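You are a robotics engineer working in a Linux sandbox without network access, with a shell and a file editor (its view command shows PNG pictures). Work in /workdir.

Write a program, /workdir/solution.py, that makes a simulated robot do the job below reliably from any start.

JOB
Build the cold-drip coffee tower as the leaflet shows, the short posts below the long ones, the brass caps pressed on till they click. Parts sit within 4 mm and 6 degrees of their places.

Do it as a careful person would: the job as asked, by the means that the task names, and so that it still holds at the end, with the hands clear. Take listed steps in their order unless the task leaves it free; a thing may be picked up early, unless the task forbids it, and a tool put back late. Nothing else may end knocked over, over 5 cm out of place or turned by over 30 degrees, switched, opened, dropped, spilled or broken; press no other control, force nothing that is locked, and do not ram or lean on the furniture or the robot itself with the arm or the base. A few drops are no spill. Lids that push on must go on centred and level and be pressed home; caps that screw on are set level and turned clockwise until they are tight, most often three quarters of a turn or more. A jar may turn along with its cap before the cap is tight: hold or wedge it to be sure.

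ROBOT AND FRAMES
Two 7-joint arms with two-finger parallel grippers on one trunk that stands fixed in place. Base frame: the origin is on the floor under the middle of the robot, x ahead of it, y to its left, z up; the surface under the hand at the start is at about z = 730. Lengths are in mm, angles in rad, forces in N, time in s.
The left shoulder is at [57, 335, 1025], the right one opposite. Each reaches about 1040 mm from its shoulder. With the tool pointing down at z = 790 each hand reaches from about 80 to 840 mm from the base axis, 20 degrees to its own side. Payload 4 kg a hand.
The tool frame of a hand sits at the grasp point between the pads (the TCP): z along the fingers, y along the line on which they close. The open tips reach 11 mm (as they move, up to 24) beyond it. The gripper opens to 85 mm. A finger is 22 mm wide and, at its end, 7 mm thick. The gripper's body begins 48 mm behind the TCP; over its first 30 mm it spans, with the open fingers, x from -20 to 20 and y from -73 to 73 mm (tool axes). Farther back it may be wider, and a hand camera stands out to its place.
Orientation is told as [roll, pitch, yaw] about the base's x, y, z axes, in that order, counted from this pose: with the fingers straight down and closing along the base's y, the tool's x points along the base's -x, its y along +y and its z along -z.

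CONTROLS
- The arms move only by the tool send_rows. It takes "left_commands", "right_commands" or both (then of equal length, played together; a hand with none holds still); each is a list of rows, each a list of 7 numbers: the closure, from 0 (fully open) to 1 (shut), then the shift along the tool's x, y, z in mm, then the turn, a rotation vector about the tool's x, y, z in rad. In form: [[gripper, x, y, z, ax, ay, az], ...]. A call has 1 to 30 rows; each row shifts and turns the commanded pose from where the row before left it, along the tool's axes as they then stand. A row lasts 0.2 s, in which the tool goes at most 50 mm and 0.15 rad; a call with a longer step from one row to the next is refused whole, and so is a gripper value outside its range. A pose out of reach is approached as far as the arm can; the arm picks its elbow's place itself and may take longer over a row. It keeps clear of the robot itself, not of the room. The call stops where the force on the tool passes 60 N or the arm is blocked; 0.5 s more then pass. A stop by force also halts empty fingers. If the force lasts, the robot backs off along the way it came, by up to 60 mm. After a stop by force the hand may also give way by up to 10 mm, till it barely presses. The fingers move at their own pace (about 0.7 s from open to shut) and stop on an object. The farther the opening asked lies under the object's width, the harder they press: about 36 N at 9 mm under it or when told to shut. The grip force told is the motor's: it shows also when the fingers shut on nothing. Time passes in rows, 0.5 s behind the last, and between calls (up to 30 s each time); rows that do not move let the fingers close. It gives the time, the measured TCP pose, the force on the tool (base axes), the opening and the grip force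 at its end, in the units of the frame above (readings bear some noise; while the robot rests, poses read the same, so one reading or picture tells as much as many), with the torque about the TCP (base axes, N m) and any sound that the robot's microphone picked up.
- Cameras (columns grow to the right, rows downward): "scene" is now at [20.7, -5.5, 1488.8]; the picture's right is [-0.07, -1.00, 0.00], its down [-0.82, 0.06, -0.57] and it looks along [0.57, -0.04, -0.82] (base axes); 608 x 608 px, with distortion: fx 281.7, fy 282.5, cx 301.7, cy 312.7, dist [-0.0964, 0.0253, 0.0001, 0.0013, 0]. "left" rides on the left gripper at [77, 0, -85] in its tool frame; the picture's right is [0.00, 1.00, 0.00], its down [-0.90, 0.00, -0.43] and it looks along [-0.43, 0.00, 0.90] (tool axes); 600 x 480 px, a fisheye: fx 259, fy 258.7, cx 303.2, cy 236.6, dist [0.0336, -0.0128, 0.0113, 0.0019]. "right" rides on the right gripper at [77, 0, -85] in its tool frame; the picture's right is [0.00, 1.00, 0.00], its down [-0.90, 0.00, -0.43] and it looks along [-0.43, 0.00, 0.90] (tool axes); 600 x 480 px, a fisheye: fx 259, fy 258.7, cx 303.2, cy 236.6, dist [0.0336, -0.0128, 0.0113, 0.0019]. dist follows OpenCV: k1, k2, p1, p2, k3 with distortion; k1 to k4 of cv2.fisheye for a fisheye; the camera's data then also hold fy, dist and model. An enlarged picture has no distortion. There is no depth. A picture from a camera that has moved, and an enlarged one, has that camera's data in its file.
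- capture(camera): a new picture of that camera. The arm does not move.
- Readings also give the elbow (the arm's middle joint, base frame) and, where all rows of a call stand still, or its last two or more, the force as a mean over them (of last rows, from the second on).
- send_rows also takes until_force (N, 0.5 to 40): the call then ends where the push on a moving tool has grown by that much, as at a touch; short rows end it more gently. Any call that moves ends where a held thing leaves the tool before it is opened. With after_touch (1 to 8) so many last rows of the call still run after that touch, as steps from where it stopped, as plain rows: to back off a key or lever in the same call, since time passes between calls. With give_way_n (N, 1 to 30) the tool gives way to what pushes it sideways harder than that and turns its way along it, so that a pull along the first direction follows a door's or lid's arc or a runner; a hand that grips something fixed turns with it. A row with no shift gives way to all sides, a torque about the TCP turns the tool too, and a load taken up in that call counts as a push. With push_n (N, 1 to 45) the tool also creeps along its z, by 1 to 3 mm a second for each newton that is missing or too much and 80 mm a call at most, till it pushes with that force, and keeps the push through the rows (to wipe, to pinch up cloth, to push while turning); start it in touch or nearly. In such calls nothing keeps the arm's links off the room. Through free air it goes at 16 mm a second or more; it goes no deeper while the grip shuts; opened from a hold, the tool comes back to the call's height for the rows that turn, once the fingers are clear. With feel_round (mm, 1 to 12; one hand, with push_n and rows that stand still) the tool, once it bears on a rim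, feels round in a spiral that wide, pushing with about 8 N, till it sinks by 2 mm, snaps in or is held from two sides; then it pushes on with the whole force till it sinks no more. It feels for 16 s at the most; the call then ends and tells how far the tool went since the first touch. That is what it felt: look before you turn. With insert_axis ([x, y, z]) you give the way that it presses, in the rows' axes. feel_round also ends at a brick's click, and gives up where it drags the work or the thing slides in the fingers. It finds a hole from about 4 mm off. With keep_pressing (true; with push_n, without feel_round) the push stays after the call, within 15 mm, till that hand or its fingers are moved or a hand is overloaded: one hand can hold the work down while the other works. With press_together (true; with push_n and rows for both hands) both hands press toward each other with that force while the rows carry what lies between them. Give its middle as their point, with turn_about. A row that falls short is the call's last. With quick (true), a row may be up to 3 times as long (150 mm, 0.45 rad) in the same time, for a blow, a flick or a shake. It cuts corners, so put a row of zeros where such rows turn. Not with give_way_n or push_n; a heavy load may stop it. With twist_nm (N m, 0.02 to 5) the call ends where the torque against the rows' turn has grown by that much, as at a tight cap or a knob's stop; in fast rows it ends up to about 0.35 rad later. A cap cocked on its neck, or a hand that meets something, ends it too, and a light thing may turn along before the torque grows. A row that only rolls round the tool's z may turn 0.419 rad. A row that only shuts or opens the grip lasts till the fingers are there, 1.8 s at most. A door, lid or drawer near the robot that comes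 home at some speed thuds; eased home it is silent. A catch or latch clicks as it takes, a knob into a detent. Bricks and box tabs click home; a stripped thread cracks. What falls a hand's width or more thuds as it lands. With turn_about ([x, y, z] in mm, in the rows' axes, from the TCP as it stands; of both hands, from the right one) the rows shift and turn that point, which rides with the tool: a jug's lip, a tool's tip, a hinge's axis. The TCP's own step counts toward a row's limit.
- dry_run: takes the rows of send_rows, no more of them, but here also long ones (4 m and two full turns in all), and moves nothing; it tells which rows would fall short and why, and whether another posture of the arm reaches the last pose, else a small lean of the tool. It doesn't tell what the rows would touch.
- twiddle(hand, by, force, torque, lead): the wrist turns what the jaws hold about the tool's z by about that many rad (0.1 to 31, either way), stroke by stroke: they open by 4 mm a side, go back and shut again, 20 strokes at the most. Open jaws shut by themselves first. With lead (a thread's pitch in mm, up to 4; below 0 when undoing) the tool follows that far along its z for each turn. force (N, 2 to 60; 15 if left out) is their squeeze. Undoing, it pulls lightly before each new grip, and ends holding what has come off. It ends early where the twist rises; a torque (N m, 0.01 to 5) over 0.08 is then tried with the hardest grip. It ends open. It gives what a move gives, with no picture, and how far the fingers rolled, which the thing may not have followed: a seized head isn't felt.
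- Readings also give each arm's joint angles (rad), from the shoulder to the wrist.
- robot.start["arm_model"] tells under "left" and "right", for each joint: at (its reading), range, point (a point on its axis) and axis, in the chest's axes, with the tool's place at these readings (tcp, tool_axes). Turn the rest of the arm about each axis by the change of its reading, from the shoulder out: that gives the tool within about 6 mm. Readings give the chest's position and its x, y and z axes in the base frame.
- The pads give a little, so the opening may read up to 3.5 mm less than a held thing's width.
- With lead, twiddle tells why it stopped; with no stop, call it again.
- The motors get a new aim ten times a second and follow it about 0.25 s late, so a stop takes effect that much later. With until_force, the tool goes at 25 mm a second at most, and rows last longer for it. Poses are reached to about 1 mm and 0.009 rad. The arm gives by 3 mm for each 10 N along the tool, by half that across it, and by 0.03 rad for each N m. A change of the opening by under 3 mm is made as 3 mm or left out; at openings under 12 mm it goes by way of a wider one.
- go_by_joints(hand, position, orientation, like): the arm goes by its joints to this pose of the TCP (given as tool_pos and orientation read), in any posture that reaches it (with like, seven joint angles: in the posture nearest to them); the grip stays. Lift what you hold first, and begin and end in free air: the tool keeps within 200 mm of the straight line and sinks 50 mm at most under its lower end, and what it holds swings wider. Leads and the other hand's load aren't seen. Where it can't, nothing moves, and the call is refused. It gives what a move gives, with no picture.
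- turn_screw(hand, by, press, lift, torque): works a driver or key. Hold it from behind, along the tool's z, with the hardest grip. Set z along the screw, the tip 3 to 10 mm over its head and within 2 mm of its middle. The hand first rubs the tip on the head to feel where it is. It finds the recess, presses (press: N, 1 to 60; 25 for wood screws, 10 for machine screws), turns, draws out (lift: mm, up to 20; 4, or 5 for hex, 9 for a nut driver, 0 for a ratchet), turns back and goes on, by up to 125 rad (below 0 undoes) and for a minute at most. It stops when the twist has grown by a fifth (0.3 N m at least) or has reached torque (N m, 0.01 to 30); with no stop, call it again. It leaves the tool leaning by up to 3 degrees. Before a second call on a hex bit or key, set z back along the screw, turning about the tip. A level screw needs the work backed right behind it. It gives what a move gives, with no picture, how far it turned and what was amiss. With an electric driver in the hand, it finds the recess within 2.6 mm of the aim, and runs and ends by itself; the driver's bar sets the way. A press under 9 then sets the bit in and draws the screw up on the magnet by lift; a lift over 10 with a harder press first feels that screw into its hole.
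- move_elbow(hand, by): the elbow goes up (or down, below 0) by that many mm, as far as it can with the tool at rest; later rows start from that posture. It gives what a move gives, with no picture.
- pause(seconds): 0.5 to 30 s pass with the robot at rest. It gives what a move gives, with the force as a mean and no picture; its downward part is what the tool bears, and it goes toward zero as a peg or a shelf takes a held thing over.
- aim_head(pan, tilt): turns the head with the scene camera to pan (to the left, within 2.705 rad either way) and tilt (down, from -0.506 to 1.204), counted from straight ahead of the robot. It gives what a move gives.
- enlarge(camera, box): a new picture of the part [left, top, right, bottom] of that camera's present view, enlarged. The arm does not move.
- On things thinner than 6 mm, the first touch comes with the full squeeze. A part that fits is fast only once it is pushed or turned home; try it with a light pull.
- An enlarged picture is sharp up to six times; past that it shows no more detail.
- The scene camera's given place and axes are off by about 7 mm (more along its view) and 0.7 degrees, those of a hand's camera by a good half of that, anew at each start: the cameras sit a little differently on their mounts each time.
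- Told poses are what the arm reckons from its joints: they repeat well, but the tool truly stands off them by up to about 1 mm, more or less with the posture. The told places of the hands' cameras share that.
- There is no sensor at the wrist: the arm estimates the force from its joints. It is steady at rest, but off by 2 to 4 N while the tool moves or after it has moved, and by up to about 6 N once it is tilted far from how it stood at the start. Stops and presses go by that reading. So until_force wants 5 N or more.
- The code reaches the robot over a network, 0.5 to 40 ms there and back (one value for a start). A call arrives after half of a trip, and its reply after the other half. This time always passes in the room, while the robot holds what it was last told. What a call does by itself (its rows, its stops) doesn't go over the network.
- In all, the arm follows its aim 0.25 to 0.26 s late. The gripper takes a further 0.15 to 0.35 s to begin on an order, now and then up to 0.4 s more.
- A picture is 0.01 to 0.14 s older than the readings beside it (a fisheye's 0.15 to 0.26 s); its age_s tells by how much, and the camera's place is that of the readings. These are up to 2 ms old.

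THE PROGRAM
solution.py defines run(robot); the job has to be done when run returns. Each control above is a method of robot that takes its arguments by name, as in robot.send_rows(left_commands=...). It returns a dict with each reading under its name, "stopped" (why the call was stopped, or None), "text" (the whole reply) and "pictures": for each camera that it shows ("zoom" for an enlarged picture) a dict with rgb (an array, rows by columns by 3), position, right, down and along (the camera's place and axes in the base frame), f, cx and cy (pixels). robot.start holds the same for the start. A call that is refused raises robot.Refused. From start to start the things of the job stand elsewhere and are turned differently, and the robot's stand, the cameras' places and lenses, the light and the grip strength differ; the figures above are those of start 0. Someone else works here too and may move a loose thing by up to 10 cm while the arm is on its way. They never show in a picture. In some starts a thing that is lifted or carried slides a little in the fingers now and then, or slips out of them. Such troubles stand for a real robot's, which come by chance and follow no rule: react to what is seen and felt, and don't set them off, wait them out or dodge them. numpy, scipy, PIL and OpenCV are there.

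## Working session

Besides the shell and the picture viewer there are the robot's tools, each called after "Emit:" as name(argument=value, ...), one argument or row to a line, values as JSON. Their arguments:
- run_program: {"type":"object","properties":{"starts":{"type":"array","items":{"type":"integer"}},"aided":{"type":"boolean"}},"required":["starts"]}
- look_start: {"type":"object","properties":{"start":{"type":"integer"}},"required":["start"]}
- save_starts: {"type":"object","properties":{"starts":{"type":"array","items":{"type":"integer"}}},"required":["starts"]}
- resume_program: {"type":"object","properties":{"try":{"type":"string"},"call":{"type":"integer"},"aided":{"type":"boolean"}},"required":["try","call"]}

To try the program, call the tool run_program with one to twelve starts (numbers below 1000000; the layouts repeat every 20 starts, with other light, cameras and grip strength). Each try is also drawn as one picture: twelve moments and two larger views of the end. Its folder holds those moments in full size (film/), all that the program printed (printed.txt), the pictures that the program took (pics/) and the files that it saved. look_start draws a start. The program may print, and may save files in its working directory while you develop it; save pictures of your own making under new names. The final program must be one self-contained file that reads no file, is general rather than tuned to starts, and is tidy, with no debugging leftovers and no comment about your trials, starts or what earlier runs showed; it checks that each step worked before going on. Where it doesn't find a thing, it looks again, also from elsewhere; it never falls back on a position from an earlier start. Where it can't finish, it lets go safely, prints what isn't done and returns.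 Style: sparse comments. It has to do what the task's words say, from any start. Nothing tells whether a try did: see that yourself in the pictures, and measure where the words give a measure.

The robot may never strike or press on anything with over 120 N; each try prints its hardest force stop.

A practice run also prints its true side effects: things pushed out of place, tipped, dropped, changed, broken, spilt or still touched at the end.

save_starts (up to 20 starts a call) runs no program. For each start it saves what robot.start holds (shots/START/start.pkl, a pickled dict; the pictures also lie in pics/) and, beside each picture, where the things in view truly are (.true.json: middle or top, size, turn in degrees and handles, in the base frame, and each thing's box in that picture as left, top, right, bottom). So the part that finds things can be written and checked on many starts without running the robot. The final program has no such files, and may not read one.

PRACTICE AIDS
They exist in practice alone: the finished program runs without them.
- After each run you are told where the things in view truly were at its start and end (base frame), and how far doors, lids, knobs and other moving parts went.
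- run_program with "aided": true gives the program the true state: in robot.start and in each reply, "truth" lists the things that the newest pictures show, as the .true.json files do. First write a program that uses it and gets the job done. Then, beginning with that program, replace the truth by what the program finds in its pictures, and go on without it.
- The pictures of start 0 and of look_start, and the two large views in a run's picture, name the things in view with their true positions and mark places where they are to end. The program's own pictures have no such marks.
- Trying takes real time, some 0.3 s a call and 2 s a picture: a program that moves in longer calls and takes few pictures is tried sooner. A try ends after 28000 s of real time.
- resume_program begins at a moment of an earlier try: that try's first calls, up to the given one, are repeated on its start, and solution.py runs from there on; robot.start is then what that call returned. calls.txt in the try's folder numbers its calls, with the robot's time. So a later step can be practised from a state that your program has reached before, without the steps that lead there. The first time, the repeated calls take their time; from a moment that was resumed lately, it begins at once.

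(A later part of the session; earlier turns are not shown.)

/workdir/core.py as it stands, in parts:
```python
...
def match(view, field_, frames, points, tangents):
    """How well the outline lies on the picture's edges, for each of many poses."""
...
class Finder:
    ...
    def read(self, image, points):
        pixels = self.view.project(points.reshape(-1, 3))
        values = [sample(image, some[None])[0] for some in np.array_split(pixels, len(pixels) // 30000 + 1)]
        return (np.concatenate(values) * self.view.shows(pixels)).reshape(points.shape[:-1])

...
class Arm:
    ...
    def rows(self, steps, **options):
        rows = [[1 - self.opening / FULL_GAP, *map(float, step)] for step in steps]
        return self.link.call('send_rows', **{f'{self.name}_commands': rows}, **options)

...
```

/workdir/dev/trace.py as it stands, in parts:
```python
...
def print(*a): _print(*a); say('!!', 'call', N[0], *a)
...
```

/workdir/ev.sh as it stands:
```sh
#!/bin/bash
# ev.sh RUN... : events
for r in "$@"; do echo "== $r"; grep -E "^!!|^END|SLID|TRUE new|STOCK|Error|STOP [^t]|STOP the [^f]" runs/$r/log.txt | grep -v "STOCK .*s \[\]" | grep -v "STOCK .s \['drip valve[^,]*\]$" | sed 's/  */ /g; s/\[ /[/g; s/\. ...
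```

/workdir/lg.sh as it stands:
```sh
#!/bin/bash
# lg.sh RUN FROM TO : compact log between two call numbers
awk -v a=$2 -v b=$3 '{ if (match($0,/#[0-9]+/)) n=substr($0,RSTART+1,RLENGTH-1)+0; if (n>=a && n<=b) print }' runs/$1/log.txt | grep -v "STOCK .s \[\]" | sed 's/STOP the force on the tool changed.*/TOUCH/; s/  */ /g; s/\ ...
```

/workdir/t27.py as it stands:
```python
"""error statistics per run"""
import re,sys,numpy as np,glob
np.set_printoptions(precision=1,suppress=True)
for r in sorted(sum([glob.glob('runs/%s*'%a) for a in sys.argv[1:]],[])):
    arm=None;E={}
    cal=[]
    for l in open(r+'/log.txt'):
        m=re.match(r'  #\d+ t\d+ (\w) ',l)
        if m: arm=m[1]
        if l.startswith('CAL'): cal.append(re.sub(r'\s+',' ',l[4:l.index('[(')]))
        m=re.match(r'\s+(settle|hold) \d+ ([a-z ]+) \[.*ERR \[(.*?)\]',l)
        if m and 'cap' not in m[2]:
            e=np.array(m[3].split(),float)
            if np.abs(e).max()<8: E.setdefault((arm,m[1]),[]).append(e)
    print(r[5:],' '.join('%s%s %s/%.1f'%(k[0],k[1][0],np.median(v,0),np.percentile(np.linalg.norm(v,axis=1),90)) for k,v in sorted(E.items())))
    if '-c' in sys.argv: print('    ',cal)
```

Emit:
run_program(
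  starts=[103,104,105,106,107,108,109,110,111,112,113,114],
  aided=true,
)

```text
start 103: the program ran to its end; ended at 1162 s after 551 calls; force stops 0; side effects: none; picture: runs/030_start103/film.png
truly, at the start (base frame, mm): tower base middle [596.0, 20.0, 749.0], turned -86.0 degrees; glass carafe middle [439.0, -105.0, 773.0], turned 111.0 degrees; short post middle [424.0, 305.0, 808.0], turned -82.0 degrees; short post middle [433.0, 245.0, 808.0], turned -82.0 degrees; short post middle [442.0, 186.0, 808.0], turned -82.0 degrees; round shelf middle [668.0, 264.0, 736.0], turned -80.0 degrees; long post middle [484.0, 314.0, 828.0], turned -82.0 degrees; long post middle [492.0, 254.0, 828.0], turned -82.0 degrees; long post middle [501.0, 195.0, 828.0], turned -82.0 degrees; round shelf middle [620.0, -205.0, 736.0], turned -115.0 degrees; glass cylinder middle [451.0, -224.0, 775.0], turned -74.0 degrees; coffee filter middle [464.0, -303.0, 772.0], turned -4.0 degrees; drip valve middle [516.0, -391.0, 754.0], turned 86.0 degrees; water flask middle [683.0, -371.0, 811.0], turned -89.0 degrees; flask stopper middle [439.0, -404.0, 745.0], turned -57.0 degrees; brass cap middle [427.0, 59.0, 739.0], turned 174.0 degrees
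truly, at the end (base frame, mm): tower base middle [596.0, 20.0, 749.0], turned -85.0 degrees; glass carafe middle [596.0, 21.0, 793.0], turned 113.0 degrees; short post middle [560.0, 73.0, 814.0], turned -161.0 degrees; short post middle [568.0, -38.0, 814.0], turned 137.0 degrees; short post middle [659.0, 25.0, 814.0], turned -118.0 degrees; round shelf middle [595.0, 20.0, 856.0], turned -85.0 degrees; long post middle [560.0, 72.0, 946.0], turned -98.0 degrees; long post middle [568.0, -38.0, 946.0], turned -146.0 degrees; long post middle [660.0, 25.0, 946.0], turned -73.0 degrees; round shelf middle [596.0, 20.0, 1008.0], turned -86.0 degrees; glass cylinder middle [595.0, 19.0, 895.0], turned -98.0 degrees; coffee filter middle [594.0, 20.0, 909.0], turned 59.0 degrees; drip valve middle [596.0, 21.0, 1006.0], turned -72.0 degrees; water flask middle [596.0, 21.0, 1073.0], turned 3.0 degrees; flask stopper middle [596.0, 21.0, 1135.0], turned 70.0 degrees; brass cap middle [560.0, 72.0, 1028.0], turned 95.0 degrees
The tower is built.

start 104: the program ran to its end; ended at 1071 s after 532 calls; force stops 0; side effects: none; picture: runs/030_start104/film.png
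truly, at the start (base frame, mm): tower base middle [635.0, -52.0, 749.0], turned -92.0 degrees; glass carafe middle [482.0, -77.0, 773.0], turned -99.0 degrees; short post middle [487.0, 228.0, 808.0], turned -94.0 degrees; short post middle [482.0, 168.0, 808.0], turned -94.0 degrees; short post middle [478.0, 108.0, 808.0], turned -94.0 degrees; round shelf middle [738.0, 169.0, 736.0], turned -84.0 degrees; long post middle [546.0, 224.0, 828.0], turned -94.0 degrees; long post middle [542.0, 164.0, 828.0], turned -94.0 degrees; long post middle [538.0, 104.0, 828.0], turned -94.0 degrees; round shelf middle [801.0, -279.0, 736.0], turned -179.0 degrees; glass cylinder middle [538.0, -214.0, 775.0], turned 126.0 degrees; coffee filter middle [472.0, -359.0, 772.0], turned -102.0 degrees; drip valve middle [658.0, -440.0, 760.0], turned -98.0 degrees; water flask middle [731.0, -451.0, 811.0], turned -98.0 degrees; flask stopper middle [574.0, -433.0, 745.0], turned -80.0 degrees; brass cap middle [694.0, 383.0, 739.0], turned 1.0 degrees
truly, at the end (base frame, mm): tower base middle [635.0, -52.0, 749.0], turned -92.0 degrees; glass carafe middle [635.0, -52.0, 793.0], turned -104.0 degrees; short post middle [699.0, -54.0, 814.0], turned -65.0 degrees; short post middle [605.0, 4.0, 814.0], turned -105.0 degrees; short post middle [601.0, -106.0, 814.0], turned 165.0 degrees; round shelf middle [635.0, -52.0, 1008.0], turned -92.0 degrees; long post middle [699.0, -54.0, 946.0], turned -77.0 degrees; long post middle [604.0, 4.0, 946.0], turned -90.0 degrees; long post middle [601.0, -106.0, 946.0], turned -105.0 degrees; round shelf middle [635.0, -52.0, 856.0], turned -92.0 degrees; glass cylinder middle [636.0, -51.0, 895.0], turned 108.0 degrees; coffee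 filter middle [637.0, -51.0, 909.0], turned -32.0 degrees; drip valve middle [635.0, -52.0, 1006.0], turned 7.0 degrees; water flask middle [635.0, -52.0, 1073.0], turned -10.0 degrees; flask stopper middle [635.0, -52.0, 1135.0], turned 21.0 degrees; brass cap middle [699.0, -54.0, 1028.0], turned 91.0 degrees
Trouble: the round shelf slipped out of the fingers.
The tower is built.

start 105: the program ran to its end; ended at 1196 s after 549 calls; force stops 0; side effects: none; picture: runs/030_start105/film.png
truly, at the start (base frame, mm): tower base middle [534.0, 0.0, 749.0], turned -91.0 degrees; glass carafe middle [353.0, -15.0, 773.0], turned 173.0 degrees; short post middle [323.0, 240.0, 808.0], turned -86.0 degrees; short post middle [327.0, 180.0, 808.0], turned -86.0 degrees; short post middle [331.0, 120.0, 808.0], turned -86.0 degrees; round shelf middle [547.0, 225.0, 736.0], turned -85.0 degrees; long post middle [383.0, 244.0, 828.0], turned -86.0 degrees; long post middle [387.0, 184.0, 828.0], turned -86.0 degrees; long post middle [391.0, 124.0, 828.0], turned -86.0 degrees; round shelf middle [675.0, -198.0, 736.0], turned 6.0 degrees; glass cylinder middle [427.0, -209.0, 775.0], turned 141.0 degrees; coffee filter middle [333.0, -289.0, 772.0], turned 125.0 degrees; drip valve middle [453.0, -415.0, 760.0], turned -82.0 degrees; water flask middle [526.0, -405.0, 811.0], turned -82.0 degrees; flask stopper middle [341.0, -110.0, 745.0], turned -92.0 degrees; brass cap middle [372.0, 324.0, 739.0], turned 155.0 degrees
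truly, at the end (base frame, mm): tower base middle [535.0, 0.0, 749.0], turned -91.0 degrees; glass carafe middle [535.0, 0.0, 793.0], turned 170.0 degrees; short post middle [502.0, -55.0, 814.0], turned 116.0 degrees; short post middle [504.0, 55.0, 814.0], turned 163.0 degrees; short post middle [598.0, -1.0, 814.0], turned -135.0 degrees; round shelf middle [535.0, 0.0, 1008.0], turned -91.0 degrees; long post middle [502.0, -56.0, 946.0], turned -65.0 degrees; long post middle [504.0, 55.0, 946.0], turned -107.0 degrees; long post middle [598.0, -1.0, 946.0], turned -60.0 degrees; round shelf middle [535.0, -1.0, 856.0], turned 29.0 degrees; glass cylinder middle [535.0, 0.0, 895.0], turned 127.0 degrees; coffee filter middle [536.0, 0.0, 909.0], turned 97.0 degrees; drip valve middle [535.0, 0.0, 1006.0], turned 9.0 degrees; water flask middle [535.0, 1.0, 1073.0], turned 66.0 degrees; flask stopper middle [534.0, 1.0, 1135.0], turned -140.0 degrees; brass cap middle [504.0, 55.0, 1028.0], turned 87.0 degrees
The tower is built.

start 106: the program ran to its end; ended at 1063 s after 525 calls; force stops 0; side effects: none; picture: runs/030_start106/film.png
truly, at the start (base frame, mm): tower base middle [606.0, -2.0, 749.0], turned 1.0 degrees; glass carafe middle [636.0, -189.0, 773.0], turned 164.0 degrees; short post middle [530.0, 266.0, 808.0], turned -87.0 degrees; short post middle [534.0, 206.0, 808.0], turned -87.0 degrees; short post middle [537.0, 146.0, 808.0], turned -87.0 degrees; round shelf middle [741.0, 250.0, 736.0], turned -81.0 degrees; long post middle [590.0, 269.0, 828.0], turned -87.0 degrees; long post middle [593.0, 209.0, 828.0], turned -87.0 degrees; long post middle [597.0, 149.0, 828.0], turned -87.0 degrees;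 round shelf middle [887.0, -154.0, 736.0], turned 148.0 degrees; glass cylinder middle [545.0, -150.0, 775.0], turned -91.0 degrees; coffee filter middle [650.0, -284.0, 772.0], turned 129.0 degrees; drip valve middle [617.0, -401.0, 754.0], turned 118.0 degrees; water flask middle [858.0, -338.0, 811.0], turned -90.0 degrees; flask stopper middle [517.0, -395.0, 745.0], turned 86.0 degrees; brass cap middle [541.0, 332.0, 739.0], turned 19.0 degrees
truly, at the end (base frame, mm): tower base middle [607.0, -2.0, 749.0], turned 1.0 degrees; glass carafe middle [606.0, -1.0, 793.0], turned 168.0 degrees; short post middle [552.0, -35.0, 814.0], turned 169.0 degrees; short post middle [605.0, 62.0, 814.0], turned -45.0 degrees; short post middle [663.0, -33.0, 814.0], turned -147.0 degrees; round shelf middle [606.0, -1.0, 1008.0], turned -119.0 degrees; long post middle [552.0, -35.0, 946.0], turned -132.0 degrees; long post middle [605.0, 62.0, 946.0], turned -149.0 degrees; long post middle [663.0, -33.0, 946.0], turned -131.0 degrees; round shelf middle [607.0, -2.0, 856.0], turned -119.0 degrees; glass cylinder middle [607.0, -2.0, 895.0], turned -90.0 degrees; coffee filter middle [607.0, -3.0, 909.0], turned 148.0 degrees; drip valve middle [607.0, -1.0, 1006.0], turned -148.0 degrees; water flask middle [606.0, -1.0, 1073.0], turned -12.0 degrees; flask stopper middle [606.0, -2.0, 1135.0], turned -135.0 degrees; brass cap middle [605.0, 62.0, 1028.0], turned 83.0 degrees
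The tower is built.

start 107: the program ran to its end; ended at 1094 s after 546 calls; force stops 0; side effects: none; picture: runs/030_start107/film.png
truly, at the start (base frame, mm): tower base middle [590.0, 5.0, 749.0], turned -90.0 degrees; glass carafe middle [432.0, -24.0, 773.0], turned 113.0 degrees; short post middle [454.0, 295.0, 808.0], turned -91.0 degrees; short post middle [454.0, 235.0, 808.0], turned -91.0 degrees; short post middle [453.0, 175.0, 808.0], turned -91.0 degrees; round shelf middle [679.0, 274.0, 736.0], turned 2.0 degrees; long post middle [514.0, 294.0, 828.0], turned -91.0 degrees; long post middle [514.0, 234.0, 828.0], turned -91.0 degrees; long post middle [513.0, 174.0, 828.0], turned -91.0 degrees; round shelf middle [711.0, -228.0, 736.0], turned 21.0 degrees; glass cylinder middle [440.0, -243.0, 775.0], turned -162.0 degrees; coffee filter middle [453.0, -123.0, 772.0], turned 61.0 degrees; drip valve middle [598.0, -403.0, 760.0], turned -88.0 degrees; water flask middle [672.0, -400.0, 811.0], turned -88.0 degrees; flask stopper middle [524.0, -238.0, 745.0], turned -60.0 degrees; brass cap middle [641.0, 149.0, 739.0], turned 89.0 degrees
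truly, at the end (base frame, mm): tower base middle [590.0, 5.0, 749.0], turned -90.0 degrees; glass carafe middle [590.0, 5.0, 793.0], turned 100.0 degrees; short post middle [558.0, -51.0, 814.0], turned -150.0 degrees; short post middle [558.0, 60.0, 814.0], turned -148.0 degrees; short post middle [654.0, 5.0, 814.0], turned -133.0 degrees; round shelf middle [590.0, 5.0, 1008.0], turned -90.0 degrees; long post middle [558.0, -51.0, 946.0], turned -104.0 degrees; long post middle [558.0, 60.0, 946.0], turned -138.0 degrees; long post middle [654.0, 5.0, 946.0], turned -75.0 degrees; round shelf middle [590.0, 4.0, 856.0], turned 30.0 degrees; glass cylinder middle [591.0, 4.0, 895.0], turned 169.0 degrees; coffee filter middle [591.0, 3.0, 909.0], turned 49.0 degrees; drip valve middle [590.0, 4.0, 1006.0], turned 3.0 degrees; water flask middle [590.0, 5.0, 1073.0], turned 35.0 degrees; flask stopper middle [589.0, 5.0, 1135.0], turned -136.0 degrees; brass cap middle [654.0, 5.0, 1028.0], turned 110.0 degrees
The tower is built.

start 108: the program ran to its end; ended at 1053 s after 504 calls; force stops 0; side effects: none; picture: runs/030_start108/film.png
truly, at the start (base frame, mm): tower base middle [490.0, 5.0, 749.0], turned -90.0 degrees; glass carafe middle [316.0, 73.0, 773.0], turned 29.0 degrees; short post middle [355.0, 280.0, 808.0], turned -90.0 degrees; short post middle [355.0, 220.0, 808.0], turned -90.0 degrees; short post middle [355.0, 160.0, 808.0], turned -90.0 degrees; round shelf middle [555.0, 220.0, 736.0], turned -75.0 degrees; long post middle [415.0, 280.0, 828.0], turned -90.0 degrees; long post middle [415.0, 220.0, 828.0], turned -90.0 degrees; long post middle [415.0, 160.0, 828.0], turned -90.0 degrees; round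 shelf middle [551.0, -201.0, 736.0], turned -93.0 degrees; glass cylinder middle [339.0, -230.0, 775.0], turned -161.0 degrees; coffee filter middle [406.0, -144.0, 772.0], turned 128.0 degrees; drip valve middle [546.0, -410.0, 760.0], turned -69.0 degrees; water flask middle [615.0, -384.0, 811.0], turned -69.0 degrees; flask stopper middle [405.0, -375.0, 745.0], turned -142.0 degrees; brass cap middle [512.0, 390.0, 739.0], turned -168.0 degrees
truly, at the end (base frame, mm): tower base middle [490.0, 4.0, 749.0], turned -90.0 degrees; glass carafe middle [490.0, 5.0, 793.0], turned -3.0 degrees; short post middle [459.0, -51.0, 814.0], turned 137.0 degrees; short post middle [459.0, 60.0, 814.0], turned -163.0 degrees; short post middle [555.0, 4.0, 814.0], turned -133.0 degrees; round shelf middle [491.0, 4.0, 856.0], turned -90.0 degrees; long post middle [459.0, -51.0, 946.0], turned -108.0 degrees; long post middle [459.0, 60.0, 946.0], turned -152.0 degrees; long post middle [555.0, 4.0, 946.0], turned -87.0 degrees; round shelf middle [491.0, 5.0, 1008.0], turned -90.0 degrees; glass cylinder middle [491.0, 4.0, 895.0], turned 141.0 degrees; coffee filter middle [492.0, 4.0, 909.0], turned 133.0 degrees; drip valve middle [492.0, 4.0, 1006.0], turned 9.0 degrees; water flask middle [492.0, 4.0, 1073.0], turned 64.0 degrees; flask stopper middle [492.0, 4.0, 1135.0], turned 39.0 degrees; brass cap middle [459.0, 60.0, 1028.0], turned 77.0 degrees
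The tower is built.

start 109: the program ran to its end; ended at 1174 s after 562 calls; force stops 0; side effects: none; picture: runs/030_start109/film.png
truly, at the start (base frame, mm): tower base middle [690.0, -45.0, 749.0], turned -90.0 degrees; glass carafe middle [538.0, -37.0, 773.0], turned -23.0 degrees; short post middle [551.0, 230.0, 808.0], turned -89.0 degrees; short post middle [552.0, 170.0, 808.0], turned -89.0 degrees; short post middle [554.0, 110.0, 808.0], turned -89.0 degrees; round shelf middle [765.0, 180.0, 736.0], turned -75.0 degrees; long post middle [611.0, 231.0, 828.0], turned -89.0 degrees; long post middle [612.0, 171.0, 828.0], turned -89.0 degrees; long post middle [614.0, 111.0, 828.0], turned -89.0 degrees; round shelf middle [794.0, -244.0, 736.0], turned -92.0 degrees; glass cylinder middle [568.0, -338.0, 775.0], turned -95.0 degrees; coffee filter middle [545.0, -160.0, 772.0], turned -42.0 degrees; drip valve middle [651.0, -450.0, 760.0], turned -92.0 degrees; water flask middle [725.0, -452.0, 811.0], turned -92.0 degrees; flask stopper middle [533.0, -438.0, 745.0], turned -121.0 degrees; brass cap middle [523.0, 384.0, 739.0], turned -162.0 degrees
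truly, at the end (base frame, mm): tower base middle [690.0, -45.0, 749.0], turned -90.0 degrees; glass carafe middle [691.0, -46.0, 793.0], turned -24.0 degrees; short post middle [658.0, -101.0, 814.0], turned -137.0 degrees; short post middle [658.0, 10.0, 814.0], turned -148.0 degrees; short post middle [754.0, -45.0, 814.0], turned -134.0 degrees; round shelf middle [690.0, -45.0, 1008.0], turned -90.0 degrees; long post middle [659.0, -101.0, 946.0], turned -87.0 degrees; long post middle [658.0, 10.0, 946.0], turned -151.0 degrees; long post middle [754.0, -46.0, 946.0], turned -135.0 degrees; round shelf middle [690.0, -45.0, 856.0], turned -90.0 degrees; glass cylinder middle [690.0, -46.0, 895.0], turned -17.0 degrees; coffee filter middle [691.0, -46.0, 909.0], turned -59.0 degrees; drip valve middle [690.0, -45.0, 1006.0], turned -19.0 degrees; water flask middle [690.0, -45.0, 1073.0], turned -5.0 degrees; flask stopper middle [690.0, -45.0, 1135.0], turned 31.0 degrees; brass cap middle [659.0, -101.0, 1028.0], turned -47.0 degrees
Trouble: the round shelf slipped out of the fingers.
Trouble: the brass cap slipped out of the fingers.
The tower is built.

start 110: the program ran to its end; ended at 1224 s after 582 calls; force stops 0; side effects: none; picture: runs/030_start110/film.png
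truly, at the start (base frame, mm): tower base middle [682.0, -99.0, 749.0], turned -87.0 degrees; glass carafe middle [458.0, -93.0, 773.0], turned 69.0 degrees; short post middle [439.0, 175.0, 808.0], turned -99.0 degrees; short post middle [430.0, 115.0, 808.0], turned -99.0 degrees; short post middle [420.0, 56.0, 808.0], turned -99.0 degrees; round shelf middle [670.0, 116.0, 736.0], turned -87.0 degrees; long post middle [498.0, 165.0, 828.0], turned -99.0 degrees; long post middle [489.0, 106.0, 828.0], turned -99.0 degrees; long post middle [480.0, 47.0, 828.0], turned -99.0 degrees; round shelf middle [687.0, -337.0, 736.0], turned -89.0 degrees; glass cylinder middle [543.0, -248.0, 775.0], turned -60.0 degrees; coffee filter middle [536.0, -354.0, 772.0], turned 48.0 degrees; drip valve middle [446.0, -367.0, 754.0], turned 18.0 degrees; water flask middle [637.0, -465.0, 811.0], turned -90.0 degrees; flask stopper middle [523.0, -555.0, 745.0], turned -22.0 degrees; brass cap middle [527.0, 246.0, 739.0], turned 153.0 degrees
truly, at the end (base frame, mm): tower base middle [682.0, -100.0, 749.0], turned -87.0 degrees; glass carafe middle [682.0, -99.0, 793.0], turned -2.0 degrees; short post middle [746.0, -96.0, 814.0], turned -39.0 degrees; short post middle [653.0, -157.0, 814.0], turned -131.0 degrees; short post middle [647.0, -46.0, 814.0], turned -134.0 degrees; round shelf middle [682.0, -100.0, 1008.0], turned -87.0 degrees; long post middle [746.0, -96.0, 946.0], turned -69.0 degrees; long post middle [653.0, -157.0, 946.0], turned -88.0 degrees; long post middle [647.0, -46.0, 946.0], turned -66.0 degrees; round shelf middle [682.0, -99.0, 856.0], turned -87.0 degrees; glass cylinder middle [682.0, -99.0, 895.0], turned -86.0 degrees; coffee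 filter middle [682.0, -100.0, 909.0], turned 54.0 degrees; drip valve middle [683.0, -100.0, 1006.0], turned -157.0 degrees; water flask middle [684.0, -100.0, 1073.0], turned 20.0 degrees; flask stopper middle [684.0, -99.0, 1135.0], turned 59.0 degrees; brass cap middle [653.0, -157.0, 1028.0], turned 123.0 degrees
Trouble: the brass cap slipped out of the fingers.
Trouble: the brass cap slipped out of the fingers.
The tower is built.

start 111: the program ran to its end; ended at 989 s after 486 calls; force stops 0; side effects: none; picture: runs/030_start111/film.png
truly, at the start (base frame, mm): tower base middle [649.0, 7.0, 749.0], turned -86.0 degrees; glass carafe middle [572.0, -170.0, 773.0], turned -98.0 degrees; short post middle [532.0, 288.0, 808.0], turned -89.0 degrees; short post middle [533.0, 228.0, 808.0], turned -89.0 degrees; short post middle [535.0, 168.0, 808.0], turned -89.0 degrees; round shelf middle [765.0, 245.0, 736.0], turned -77.0 degrees; long post middle [592.0, 289.0, 828.0], turned -89.0 degrees; long post middle [593.0, 229.0, 828.0], turned -89.0 degrees; long post middle [595.0, 169.0, 828.0], turned -89.0 degrees; round shelf middle [774.0, -228.0, 736.0], turned -178.0 degrees; glass cylinder middle [615.0, -292.0, 775.0], turned -93.0 degrees; coffee filter middle [519.0, -264.0, 772.0], turned -70.0 degrees; drip valve middle [689.0, -395.0, 760.0], turned -95.0 degrees; water flask middle [763.0, -401.0, 811.0], turned -95.0 degrees; flask stopper middle [569.0, -401.0, 745.0], turned -57.0 degrees; brass cap middle [649.0, 438.0, 739.0], turned -160.0 degrees
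truly, at the end (base frame, mm): tower base middle [649.0, 7.0, 749.0], turned -86.0 degrees; glass carafe middle [650.0, 7.0, 793.0], turned -51.0 degrees; short post middle [613.0, 60.0, 814.0], turned -100.0 degrees; short post middle [622.0, -51.0, 814.0], turned 143.0 degrees; short post middle [713.0, 11.0, 814.0], turned -127.0 degrees; round shelf middle [650.0, 7.0, 1008.0], turned -86.0 degrees; long post middle [614.0, 59.0, 946.0], turned -112.0 degrees; long post middle [622.0, -51.0, 946.0], turned -145.0 degrees; long post middle [714.0, 12.0, 946.0], turned -142.0 degrees; round shelf middle [650.0, 7.0, 856.0], turned -86.0 degrees; glass cylinder middle [650.0, 7.0, 895.0], turned -41.0 degrees; coffee filter middle [651.0, 7.0, 909.0], turned -123.0 degrees; drip valve middle [651.0, 7.0, 1006.0], turned 12.0 degrees; water flask middle [651.0, 7.0, 1073.0], turned -15.0 degrees; flask stopper middle [651.0, 7.0, 1135.0], turned 67.0 degrees; brass cap middle [622.0, -51.0, 1028.0], turned 169.0 degrees
The tower is built.

start 112: the program ran to its end; ended at 1182 s after 553 calls; force stops 0; side effects: none; picture: runs/030_start112/film.png
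truly, at the start (base frame, mm): tower base middle [590.0, 5.0, 749.0], turned -90.0 degrees; glass carafe middle [535.0, -236.0, 773.0], turned 111.0 degrees; short post middle [416.0, 308.0, 808.0], turned -85.0 degrees; short post middle [421.0, 249.0, 808.0], turned -85.0 degrees; short post middle [427.0, 189.0, 808.0], turned -85.0 degrees; round shelf middle [635.0, 240.0, 736.0], turned -87.0 degrees; long post middle [476.0, 314.0, 828.0], turned -85.0 degrees; long post middle [481.0, 254.0, 828.0], turned -85.0 degrees; long post middle [487.0, 195.0, 828.0], turned -85.0 degrees; round shelf middle [692.0, -193.0, 736.0], turned 9.0 degrees; glass cylinder middle [448.0, -134.0, 775.0], turned 16.0 degrees; coffee filter middle [457.0, -330.0, 772.0], turned -158.0 degrees; drip valve middle [735.0, -376.0, 754.0], turned 169.0 degrees; water flask middle [636.0, -369.0, 811.0], turned -90.0 degrees; flask stopper middle [446.0, -427.0, 745.0], turned -153.0 degrees; brass cap middle [630.0, 390.0, 739.0], turned -111.0 degrees
truly, at the end (base frame, mm): tower base middle [590.0, 5.0, 749.0], turned -90.0 degrees; glass carafe middle [591.0, 5.0, 793.0], turned 98.0 degrees; short post middle [558.0, -50.0, 814.0], turned 120.0 degrees; short post middle [558.0, 61.0, 814.0], turned -148.0 degrees; short post middle [654.0, 5.0, 814.0], turned -123.0 degrees; round shelf middle [591.0, 6.0, 1008.0], turned -90.0 degrees; long post middle [559.0, -50.0, 946.0], turned -90.0 degrees; long post middle [559.0, 61.0, 946.0], turned -136.0 degrees; long post middle [654.0, 5.0, 946.0], turned -73.0 degrees; round shelf middle [590.0, 5.0, 856.0], turned 30.0 degrees; glass cylinder middle [591.0, 6.0, 895.0], turned -15.0 degrees; coffee filter middle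 [590.0, 6.0, 909.0], turned -59.0 degrees; drip valve middle [591.0, 6.0, 1006.0], turned -29.0 degrees; water flask middle [591.0, 7.0, 1073.0], turned 32.0 degrees; flask stopper middle [591.0, 6.0, 1135.0], turned -16.0 degrees; brass cap middle [654.0, 5.0, 1028.0], turned 90.0 degrees
Trouble: the coffee filter is not where it was.
The tower is built.

start 113: the program ran to its end; ended at 1018 s after 498 calls; force stops 0; side effects: none; picture: runs/030_start113/film.png
truly, at the start (base frame, mm): tower base middle [651.0, -3.0, 749.0], turned -92.0 degrees; glass carafe middle [466.0, -149.0, 773.0], turned 106.0 degrees; short post middle [484.0, 282.0, 808.0], turned -91.0 degrees; short post middle [484.0, 222.0, 808.0], turned -91.0 degrees; short post middle [483.0, 162.0, 808.0], turned -91.0 degrees; round shelf middle [684.0, 220.0, 736.0], turned -80.0 degrees; long post middle [544.0, 281.0, 828.0], turned -91.0 degrees; long post middle [544.0, 221.0, 828.0], turned -91.0 degrees; long post middle [543.0, 161.0, 828.0], turned -91.0 degrees; round shelf middle [681.0, -212.0, 736.0], turned -88.0 degrees; glass cylinder middle [541.0, -253.0, 775.0], turned 63.0 degrees; coffee filter middle [507.0, -43.0, 772.0], turned 154.0 degrees; drip valve middle [530.0, -372.0, 754.0], turned 14.0 degrees; water flask middle [781.0, -411.0, 811.0], turned -112.0 degrees; flask stopper middle [431.0, -391.0, 745.0], turned 19.0 degrees; brass cap middle [702.0, 439.0, 739.0], turned 74.0 degrees
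truly, at the end (base frame, mm): tower base middle [651.0, -3.0, 749.0], turned -92.0 degrees; glass carafe middle [651.0, -2.0, 793.0], turned 87.0 degrees; short post middle [617.0, -57.0, 814.0], turned -150.0 degrees; short post middle [621.0, 53.0, 814.0], turned -170.0 degrees; short post middle [715.0, -5.0, 814.0], turned -135.0 degrees; round shelf middle [652.0, -3.0, 856.0], turned 28.0 degrees; long post middle [617.0, -57.0, 946.0], turned -106.0 degrees; long post middle [621.0, 53.0, 946.0], turned -151.0 degrees; long post middle [715.0, -6.0, 946.0], turned -30.0 degrees; round shelf middle [651.0, -3.0, 1008.0], turned -92.0 degrees; glass cylinder middle [652.0, -3.0, 895.0], turned 166.0 degrees; coffee filter middle [651.0, -4.0, 909.0], turned 136.0 degrees; drip valve middle [652.0, -2.0, 1006.0], turned 130.0 degrees; water flask middle [652.0, -3.0, 1073.0], turned -12.0 degrees; flask stopper middle [652.0, -3.0, 1135.0], turned 166.0 degrees; brass cap middle [715.0, -6.0, 1028.0], turned 89.0 degrees
The tower is built.

start 114: the program ran to its end; ended at 1018 s after 481 calls; force stops 0; side effects: none; picture: runs/030_start114/film.png
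truly, at the start (base frame, mm): tower base middle [640.0, 5.0, 749.0], turned -90.0 degrees; glass carafe middle [562.0, -236.0, 773.0], turned 66.0 degrees; short post middle [505.0, 280.0, 808.0], turned -90.0 degrees; short post middle [505.0, 220.0, 808.0], turned -90.0 degrees; short post middle [505.0, 160.0, 808.0], turned -90.0 degrees; round shelf middle [695.0, 243.0, 736.0], turned -86.0 degrees; long post middle [565.0, 280.0, 828.0], turned -90.0 degrees; long post middle [565.0, 220.0, 828.0], turned -90.0 degrees; long post middle [565.0, 160.0, 828.0], turned -90.0 degrees; round shelf middle [722.0, -186.0, 736.0], turned -179.0 degrees; glass cylinder middle [450.0, -7.0, 775.0], turned 37.0 degrees; coffee filter middle [463.0, -173.0, 772.0], turned -32.0 degrees; drip valve middle [639.0, -367.0, 760.0], turned -117.0 degrees; water flask middle [705.0, -400.0, 811.0], turned -117.0 degrees; flask stopper middle [506.0, -382.0, 745.0], turned -80.0 degrees; brass cap middle [549.0, 338.0, 739.0], turned 101.0 degrees
truly, at the end (base frame, mm): tower base middle [640.0, 5.0, 749.0], turned -90.0 degrees; glass carafe middle [641.0, 5.0, 793.0], turned -171.0 degrees; short post middle [608.0, 60.0, 814.0], turned -75.0 degrees; short post middle [608.0, -51.0, 814.0], turned 133.0 degrees; short post middle [704.0, 5.0, 814.0], turned -134.0 degrees; round shelf middle [640.0, 5.0, 1008.0], turned 30.0 degrees; long post middle [608.0, 60.0, 946.0], turned -105.0 degrees; long post middle [608.0, -51.0, 946.0], turned -137.0 degrees; long post middle [704.0, 5.0, 946.0], turned -60.0 degrees; round shelf middle [640.0, 5.0, 856.0], turned 150.0 degrees; glass cylinder middle [640.0, 6.0, 895.0], turned 24.0 degrees; coffee filter middle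 [639.0, 6.0, 909.0], turned -49.0 degrees; drip valve middle [639.0, 5.0, 1006.0], turned -12.0 degrees; water flask middle [639.0, 5.0, 1073.0], turned -26.0 degrees; flask stopper middle [639.0, 4.0, 1135.0], turned 88.0 degrees; brass cap middle [608.0, -51.0, 1028.0], turned 136.0 degrees
The tower is built.
```

```bash
cd /workdir; cp -r src old/src10; ./ev.sh $(ls runs | grep ^030) | awk '!/TRUE new/ || $NF<60' | cut -c1-190; for r in $(ls runs | grep ^030); do python3 t27.py $r | tail -2 | cut -c1-200; done | head -40
```

```text
== 030_start103
!! REFUSED 366 go_by_joints was refused: it found no way there; nothing moved 
!! call 549 The tower is built.
END real 2486 clock 1162.1 
== 030_start104
 #157 t340 r rows8 [0 0 -60] at [751.2 -279.5 785.8] F [-0 0 1] gap 57.7 g1 STOP the held thing left the tool; the commanded pose is now the measured 
!! call 159 Trouble: the round shelf slipped out of the fingers.
 STOCK 3s ['round shelf [804 -277 736]', 'drip valve [666 -442 760]']
!! REFUSED 478 go_by_joints was refused: it found no way there; nothing moved 
!! call 530 The tower is built.
END real 2331 clock 1071.5 
== 030_start105
 SLID 341 brass cap [600.6 -10.7 1049.2] moved [-0.6 -1.5 -2.4] rot [0 0.1 0 ] 0.75 0.75 0.88 0.90 ERR [228.6 -334.8 323.4] tilt 90/0
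!! REFUSED 441 go_by_joints was refused: it found no way there; nothing moved 
!! REFUSED 442 go_by_joints was refused: it found no way there; nothing moved 
 SLID 447 brass cap [508.7 -62.1 1048.4] moved [1 -1.5 -2.6] rot [0.1 -0.1 0 ] 0.73 0.65 0.95 0.91 ERR [4.7 -117.2 33.7] tilt 0/0
!! call 546 The tower is built.
END real 2498 clock 1196.2 
== 030_start106
 SLID 67 glass carafe [606 -4.3 759.4] moved [-1.9 -1.3 -2.6] rot [0.9 0.3 -0 ] 0.34 0.41 0.55 0.55 ERR [1.3 -2.9 -1.6] tilt 3/1
 TRUE new place #174 short post [609 63 814] tilt 3 from nearest 4
 SLID 174 round shelf [610.9 -3.1 848.3] moved [1.6 -2.2 -8.2] rot [0.1 0.2 0.9] 0.18 0.36 0.62 0.62 ERR [-0.3 -2.2 -2.7] tilt 1/2
 SLID 215 coffee filter [608.9 -2.9 945 ] moved [0.2 -0.1 -2.9] rot [-0 -0 0] 0.75 0.90 0.90 0.90 ERR [1.9 -1.9 -0.5] tilt 0/0
!! REFUSED 485 go_by_joints was refused: it found no way there; nothing moved 
!! call 523 The tower is built.
END real 2260 clock 1063.5 
== 030_start107
!! REFUSED 336 go_by_joints was refused: it found no way there; nothing moved 
 SLID 349 brass cap [655.2 260.8 740.7] moved [-0 -0.1 2.4] rot [0 0 -0] 0.40 0.85 0.86 0.86 ERR [0.9 0.8 0.7] tilt 88/90
 SLID 383 brass cap [653.4 6.7 1035.4] moved [-0.1 -1.5 -2.5] rot [-0 -0 -0] 0.75 0.65 0.90 0.93 ERR [-0.6 -0.3 -3.4] tilt 1/0
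!! REFUSED 450 go_by_joints was refused: it found no way there; nothing moved 
!! call 543 The tower is built.
END real 2349 clock 1094.1 
== 030_start108
 SLID 146 short post [355.7 279.3 799.8] moved [-0 0 -4] rot [0 0 0] 0.36 0.81 0.81 0.81 ERR [-0.1 -1.1 -0.2] tilt 0/0
 SLID 173 round shelf [452.3 3.8 897.4] moved [0.1 0 -2.7] rot [-0.2 0 1.8] 0.41 0.70 0.82 0.82 ERR [0.3 -0.2 0.4] tilt 0/0
!! REFUSED 464 go_by_joints was refused: it found no way there; nothing moved 
!! call 502 The tower is built.
END real 2304 clock 1053.1 
== 030_start109
 #163 t344 r joints at [668.2 -162.9 933.6] F [1 -1 0] gap 32.9 g2 STOP the held thing left the tool; the commanded pose is now the measured o ['heard
!! call 163 Trouble: the round shelf slipped out of the fingers.
 STOCK 3s ['round shelf [756 -194 736]', 'drip valve [656 -454 760]']
 #405 t841 l joints at [577.9 254.7 869.2] F [-2 -1 2] gap 0.0 g38 STOP the held thing left the tool; the commanded pose is now the measured o ['heard
!! call 405 Trouble: the brass cap slipped out of the fingers.
 STOCK 1s ['drip valve [656 -454 760]', 'brass cap [480 308 739] lying', 'brass cap [523 290 739] lying']
 #483 t1004 l rows17 [-40.2 -1.7 9.4] [40] at [655.4 -101.7 1055.8] F [-2 3 0] gap 0.0 g36 STOP the arm was blocked; the commanded pose is now the mea
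!! REFUSED 523 go_by_joints was refused: it found no way there; nothing moved 
!! call 560 The tower is built.
END real 2444 clock 1174.2 
== 030_start110
 #339 t701 r rows8 [-20.5 -0 -56.4] at [542.7 -28.9 788.5] F [-0 -1 -3] gap 0.0 g30 STOP the held thing left the tool; the commanded pose is now the m
!! call 341 Trouble: the brass cap slipped out of the fingers.
 STOCK 4s ['brass cap [533 -41 739] lying']
 #420 t872 l joints at [558.6 19.1 973.7] F [-3 -1 -2] gap 0.0 g30 STOP the held thing left the tool; the commanded pose is now the measured o ['heard
!! call 420 Trouble: the brass cap slipped out of the fingers.
 STOCK 2s ['brass cap [520 62 739] lying']
 #469 t975 l rows17 [-40.7 -0.1 2.4] [40] at [649.6 -154 1053.6] F [-3 -1 1] gap 0.0 g27 STOP the arm was blocked; the commanded pose is now the measu
!! REFUSED 484 go_by_joints was refused: it found no way there; nothing moved 
!! REFUSED 539 go_by_joints was refused: it found no way there; nothing moved 
!! REFUSED 540 go_by_joints was refused: it found no way there; nothing moved 
!! call 578 The tower is built.
END real 2575 clock 1224.0 
== 030_start111
!! REFUSED 445 go_by_joints was refused: it found no way there; nothing moved 
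!! REFUSED 446 go_by_joints was refused: it found no way there; nothing moved 
!! call 483 The tower is built.
END real 2132 clock 989.1 
== 030_start112
 TRUE new place #208 coffee filter [409 -301 772] tilt 0 from nearest 56
!! call 210 Trouble: the coffee filter is not where it was.
 STOCK 2s ['coffee filter [409 -300 772]']
 SLID 242 coffee filter [590.7 6.5 867.5] moved [-0.1 -0.3 -4.7] rot [-0 0 -0] 0.57 0.76 0.75 0.74 ERR [0.5 0.5 -0 ] tilt 0/0
!! call 552 The tower is built.
END real 2428 clock 1182.2 
== 030_start113
 STOCK 60s ['brass cap LOST']
 STOCK 28s ['brass cap LOST']
 STOCK 4s ['brass cap LOST']
 STOCK 1s ['brass cap LOST']
 STOCK 2s ['brass cap [672 358 739] lying']
!! call 497 The tower is built.
END real 2178 clock 1018.4 
== 030_start114
!! REFUSED 442 go_by_joints was refused: it found no way there; nothing moved 
!! call 479 The tower is built.
END real 2196 clock 1017.7 
030_start103 lh [-0.6  0.2  0.1]/1.2 ls [-0.5  0.1  0. ]/7.0 rh [0.  0.6 0. ]/1.3 rs [-0.1  1.   0. ]/1.9
030_start104 lh [0.6 1.  0.1]/1.7 ls [0.6 1.2 0. ]/7.1 rh [0.4 0.  0. ]/1.4 rs [ 0.5 -0.2  0. ]/3.4
030_start105 lh [1.4 0.5 0.3]/2.0 ls [1.2 0.3 0. ]/6.5 rh [ 1.1 -0.5  0. ]/1.6 rs [0.9 0.1 0. ]/7.1
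030_start106 lh [ 1.6 -0.6  0.1]/2.4 ls [2.1 0.  0. ]/8.6 rh [ 1.3 -1.1  0. ]/2.6 rs [ 1.5 -1.4  0. ]/6.8
030_start107 lh [0.1 0.4 0.1]/1.2 ls [0.  0.3 0. ]/7.0 rh [ 0.3  0.  -0.1]/1.0 rs [ 0.2 -0.1  0. ]/6.4
030_start108 lh [ 0.   0.  -0.1]/0.8 ls [ 0.2 -0.2  0. ]/5.8 rh [-0.6 -0.2  0.1]/1.1 rs [-0.3 -0.2  0. ]/1.0
030_start109 lh [ 0.1 -0.2  0. ]/0.9 ls [-0.1 -0.3  0. ]/6.2 rh [-0.6 -1.  -0.1]/1.9 rs [-0.3 -0.9  0. ]/4.3
030_start110 lh [0.1 0.  0.1]/0.9 ls [-0.1  0.5  0. ]/7.0 rh [-0.2 -1.4  0. ]/2.0 rs [ 0.1 -1.   0. ]/3.8
030_start111 lh [0.4 0.5 0.1]/1.1 ls [0.6 0.6 0. ]/7.2 rh [ 0.8 -0.6 -0.1]/1.5 rs [ 1.  -0.5  0. ]/4.5
030_start112 lh [-0.5  0.   0. ]/1.1 ls [-0.5  0.4  0. ]/7.0 rh [0.6 0.1 0.1]/1.3 rs [0.9 0.1 0. ]/7.0
030_start113 lh [0.3 0.1 0.2]/0.8 ls [ 0.3 -0.1  0. ]/7.8 rh [-0.8  0.8  0. ]/1.7 rs [-0.5  0.7  0. ]/5.9
030_start114 lh [-0.6 -0.3  0. ]/1.1 ls [-0.7 -0.5  0. ]/6.7 rh [-0.5  1.4 -0.1]/2.3 rs [-0.2  1.1  0. ]/5.0
```

```bash
cd /workdir && for r in $(ls runs | grep "^030\|^028\|^025"); do echo -n "$r: "; grep -E "rows[0-9]+ .* \[(30|40)\] " runs/$r/log.txt | sed -E 's/.*rows[0-9]+ \[[^]]*\] \[(..)\].*(STOP [a-z]+ [a-z]+ [a-z]+)?.*/\1/' | tr '\n' ' '; echo -n " | "; grep -c "heard.*snap\|heard.*click" runs/$r/log.txt; done; ./lg.sh 030_start109 476 486 260;  grep -E "#48[123] " runs/030_start109/log.txt | cut -c1-300; grep -E "#46[6789] " runs/030_start110/log.txt | cut -c1-300
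```

```text
025_start65: 30 30 30  | 3
025_start66: 30 30 30  | 3
025_start67: 30 30 40 30  | 3
025_start68: 30 30 30  | 3
025_start69: 30 30 30  | 3
025_start70: 30 30 30  | 3
025_start71: 30 30 30  | 3
025_start72: 30 30 30  | 3
028_start101: 30 30 30  | 3
028_start73: 30 30 30  | 3
028_start74: 30 30 30  | 3
028_start75: 30 30 30  | 3
028_start76: 30 30  | 2
028_start77: 30 30 30  | 3
028_start78: 30 30 30  | 3
028_start79: 30 30 30  | 3
028_start80: 30 30 30  | 3
028_start88: 30 30 30  | 3
028_start94: 30 30 30 40  | 3
028_start97: 30 30 30  | 3
030_start103: 30 30 30  | 3
030_start104: 30 30 30  | 3
030_start105: 30 30 30  | 3
030_start106: 30 30 30  | 3
030_start107: 30 30 30  | 3
030_start108: 30 30 30  | 3
030_start109: 30 30 30 40  | 3
030_start110: 30 30 40 30  | 3
030_start111: 30 30 30  | 3
030_start112: 30 30 30  | 3
030_start113: 30 30 30  | 3
030_start114: 30 30 30  | 3
 #476 l rows1 [7.6 0.3 -1.2] at [642.1 -92.2 1038.1] F [-2 3 0] gap 18.5 g48 
 hold 477 brass cap [658.1 -101.5 1015.4] moved [0 0 0] rot [0 0 0] 0.96 0.96 0.96 0.91 ERR [-1.1 0.6 -0.3] tilt 2/1
 #478 l rows1 [0 0 0] at [642.1 -92.3 1038 ] F [-2 3 -2] gap 31.1 g0 
 SEATED brass cap left 1.9 off nominal [-1 0.3]
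 #479 l rows3 [28.8 0.2 -10.1] at [642.1 -92.7 1068.9] F [-2 2 -2] gap 31.1 g0 
 #480 l rows4 [-3.5 -0.6 12.9] at [652.2 -97.7 1061.1] F [-2 3 0] gap 0.0 g36 
 #481 l rows15 [-34 -0.2 12 ] [30] at [654.1 -100.3 1056 ] F [-2 3 29] gap 0.0 g38 
 #482 l rows3 [30.6 1.6 -6.8] at [654.5 -100.5 1057.3] F [-2 3 1] gap 0.0 g38 
 #483 l rows17 [-40.2 -1.7 9.4] [40] at [655.4 -101.7 1055.8] F [-2 3 0] gap 0.0 g36 STOP the arm was blocked; the commanded pose is now the measured one ['heard: snap']
 #484 l rows1 [0 0 0] at [655.3 -101.6 1055.7] F [-2 3 1] gap 0.0 g38 
 #485 l rows2 [7.3 -2 -7.3] at [651.9 -97.2 1062.9] F [-2 3 -2] gap 0.0 g36 
 #486 l rows7 [0 0 -60] at [603.4 -68.5 1083.9] F [-2 2 -1] gap 0.0 g36 
STATE 14 call 486 real 2138
PLAN drip valve [656 -454 736] right cost 11.0 w52 lean 25 head -15 1s
  #481 t999 l rows15 [-34.   -0.2  12. ] [30] at [ 654.1 -100.3 1056. ] F [-2.  3. 29.] gap 0.0 g38  
  #482 t1000 l rows3 [30.6  1.6 -6.8]  at [ 654.5 -100.5 1057.3] F [-2.  3.  1.] gap 0.0 g38  
  #483 t1004 l rows17 [-40.2  -1.7   9.4] [40] at [ 655.4 -101.7 1055.8] F [-2.  3.  0.] gap 0.0 g36 STOP the arm was blocked; the commanded pose is now the measured one ['heard: snap']
  #466 t966 l rows4 [-5.8  0.5 10.8]  at [ 646.7 -150.7 1059.9] F [-2.  1. -2.] gap 0.0 g26  
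  #467 t969 l rows15 [-35.5   0.    6.1] [30] at [ 648.1 -153.3 1054.2] F [-2.  2. 26.] gap 0.0 g27  
  #468 t970 l rows3 [30.8  0.2 -1.4]  at [ 648.1 -152.6 1055.1] F [-2.  1.  0.] gap 0.0 g27  
  #469 t975 l rows17 [-40.7  -0.1   2.4] [40] at [ 649.6 -154.  1053.6] F [-3. -1.  1.] gap 0.0 g27 STOP the arm was blocked; the commanded pose is now the measured one ['heard: snap']
```

```bash
cd /workdir && python3 - <<'E'
import re,glob
for rd in sorted(glob.glob('runs/030*')+glob.glob('runs/028*')+glob.glob('runs/025*')):
    L=open(rd+'/log.txt').read().split('\n'); T={int(l.split()[0]):float(l.split()[1]) for l in open(rd+'/calls.txt') if l[0].isdigit()}
    out=[]
    for l in L:
        m=re.match(r'\s+#(\d+) t\d+ (.) rows(\d+) \[([^]]*)\] \[(30|40)\] at \[([^]]*)\] F \[([^]]*)\] gap \S+ g\d+ (.*)',l)
        if m:
            n=int(m[1]); sh=[float(x) for x in m[4].split()]; import numpy as np
            out.append('%s%s %.1fs lean%d F%d %s%s'%(m[2],m[5],T[n]-T[n-1],np.degrees(np.arctan2(abs(sh[0]),sh[2])),float(m[7].split()[2]),'T' if 'changed' in m[8] else 'B' if 'blocked' in m[8] else '-','*' if 'heard' in m[8] else ''))
    print(rd[5:],' | '.join(out))
E
```

```text
025_start65 l30 3.0s lean69 F3 T* | l30 2.4s lean69 F0 T* | l30 2.9s lean70 F2 T*
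025_start66 l30 3.4s lean70 F-1 T* | l30 2.9s lean70 F0 T* | l30 3.2s lean70 F2 T*
025_start67 l30 3.3s lean70 F2 T* | l30 2.6s lean70 F3 T | l40 3.1s lean72 F4 T* | l30 3.5s lean70 F2 T*
025_start68 l30 2.8s lean70 F1 T* | l30 2.5s lean80 F3 T* | l30 2.9s lean70 F2 T*
025_start69 l30 4.0s lean70 F5 T* | l30 3.4s lean70 F3 T* | l30 3.5s lean70 F34 -*
025_start70 r30 3.5s lean70 F4 T* | l30 3.5s lean69 F26 -* | l30 3.5s lean70 F30 -*
025_start71 l30 3.5s lean70 F3 T* | l30 3.7s lean80 F1 T* | l30 2.9s lean69 F3 T*
025_start72 l30 3.1s lean70 F0 T* | l30 3.5s lean70 F2 T* | l30 2.6s lean70 F-2 T*
028_start101 l30 3.4s lean70 F0 T* | l30 2.8s lean70 F2 T* | l30 3.4s lean70 F2 T*
028_start73 l30 3.7s lean69 F3 T* | l30 3.0s lean70 F4 T* | r30 3.2s lean70 F2 T*
028_start74 l30 3.5s lean70 F1 T* | l30 3.5s lean70 F-1 T* | l30 2.9s lean69 F1 T*
028_start75 l30 3.5s lean70 F29 -* | l30 3.3s lean70 F3 T* | l30 3.8s lean70 F1 T*
028_start76 l30 3.2s lean70 F1 T* | l30 3.1s lean70 F0 T*
028_start77 l30 3.5s lean80 F2 T* | l30 3.0s lean70 F2 T* | l30 3.5s lean70 F3 T*
028_start78 l30 3.6s lean80 F6 T* | l30 2.8s lean70 F4 T* | r30 2.6s lean70 F4 T*
028_start79 l30 3.4s lean70 F4 T* | l30 3.0s lean80 F6 T* | l30 3.4s lean71 F4 T*
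028_start80 l30 3.5s lean70 F4 T* | l30 2.9s lean70 F6 T* | l30 3.6s lean70 F3 T*
028_start88 l30 2.8s lean70 F2 T* | l30 2.5s lean70 F1 T* | l30 2.7s lean70 F2 T*
028_start94 l30 3.5s lean69 F0 T* | l30 3.0s lean69 F0 T* | l30 3.6s lean70 F0 T | l40 4.3s lean78 F1 T*
028_start97 l30 3.7s lean80 F2 T* | l30 2.8s lean70 F-1 T* | l30 3.5s lean70 F2 T*
030_start103 l30 3.2s lean70 F2 T* | l30 3.2s lean70 F3 T* | l30 2.7s lean70 F2 T*
030_start104 l30 3.6s lean69 F2 T* | l30 3.1s lean70 F2 T* | l30 3.7s lean70 F3 T*
030_start105 l30 3.1s lean69 F1 T* | l30 2.5s lean69 F1 T* | l30 2.9s lean69 F1 T*
030_start106 l30 3.5s lean70 F1 T* | l30 3.1s lean69 F0 T* | l30 3.1s lean70 F1 T*
030_start107 l30 3.3s lean69 F0 T* | l30 2.7s lean70 F-1 T* | l30 3.4s lean70 F3 T*
030_start108 l30 3.0s lean70 F2 T* | l30 2.5s lean70 F1 T* | l30 2.8s lean70 F-2 T*
030_start109 l30 3.5s lean70 F28 -* | l30 3.3s lean69 F-1 T* | l30 3.6s lean70 F29 - | l40 4.4s lean76 F0 B*
030_start110 r30 3.7s lean70 F4 T* | l30 3.5s lean80 F26 - | l40 4.5s lean86 F1 B* | l30 3.8s lean70 F0 T*
030_start111 l30 3.4s lean69 F2 T* | l30 3.6s lean80 F1 T* | l30 2.9s lean70 F2 T*
030_start112 l30 3.3s lean70 F5 T* | l30 2.7s lean70 F5 T* | l30 3.4s lean70 F5 T*
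030_start113 l30 3.6s lean70 F3 T* | l30 2.9s lean70 F4 T* | r30 3.2s lean70 F2 T*
030_start114 l30 3.5s lean70 F3 T* | l30 3.4s lean70 F3 T* | l30 3.0s lean70 F4 T*
```

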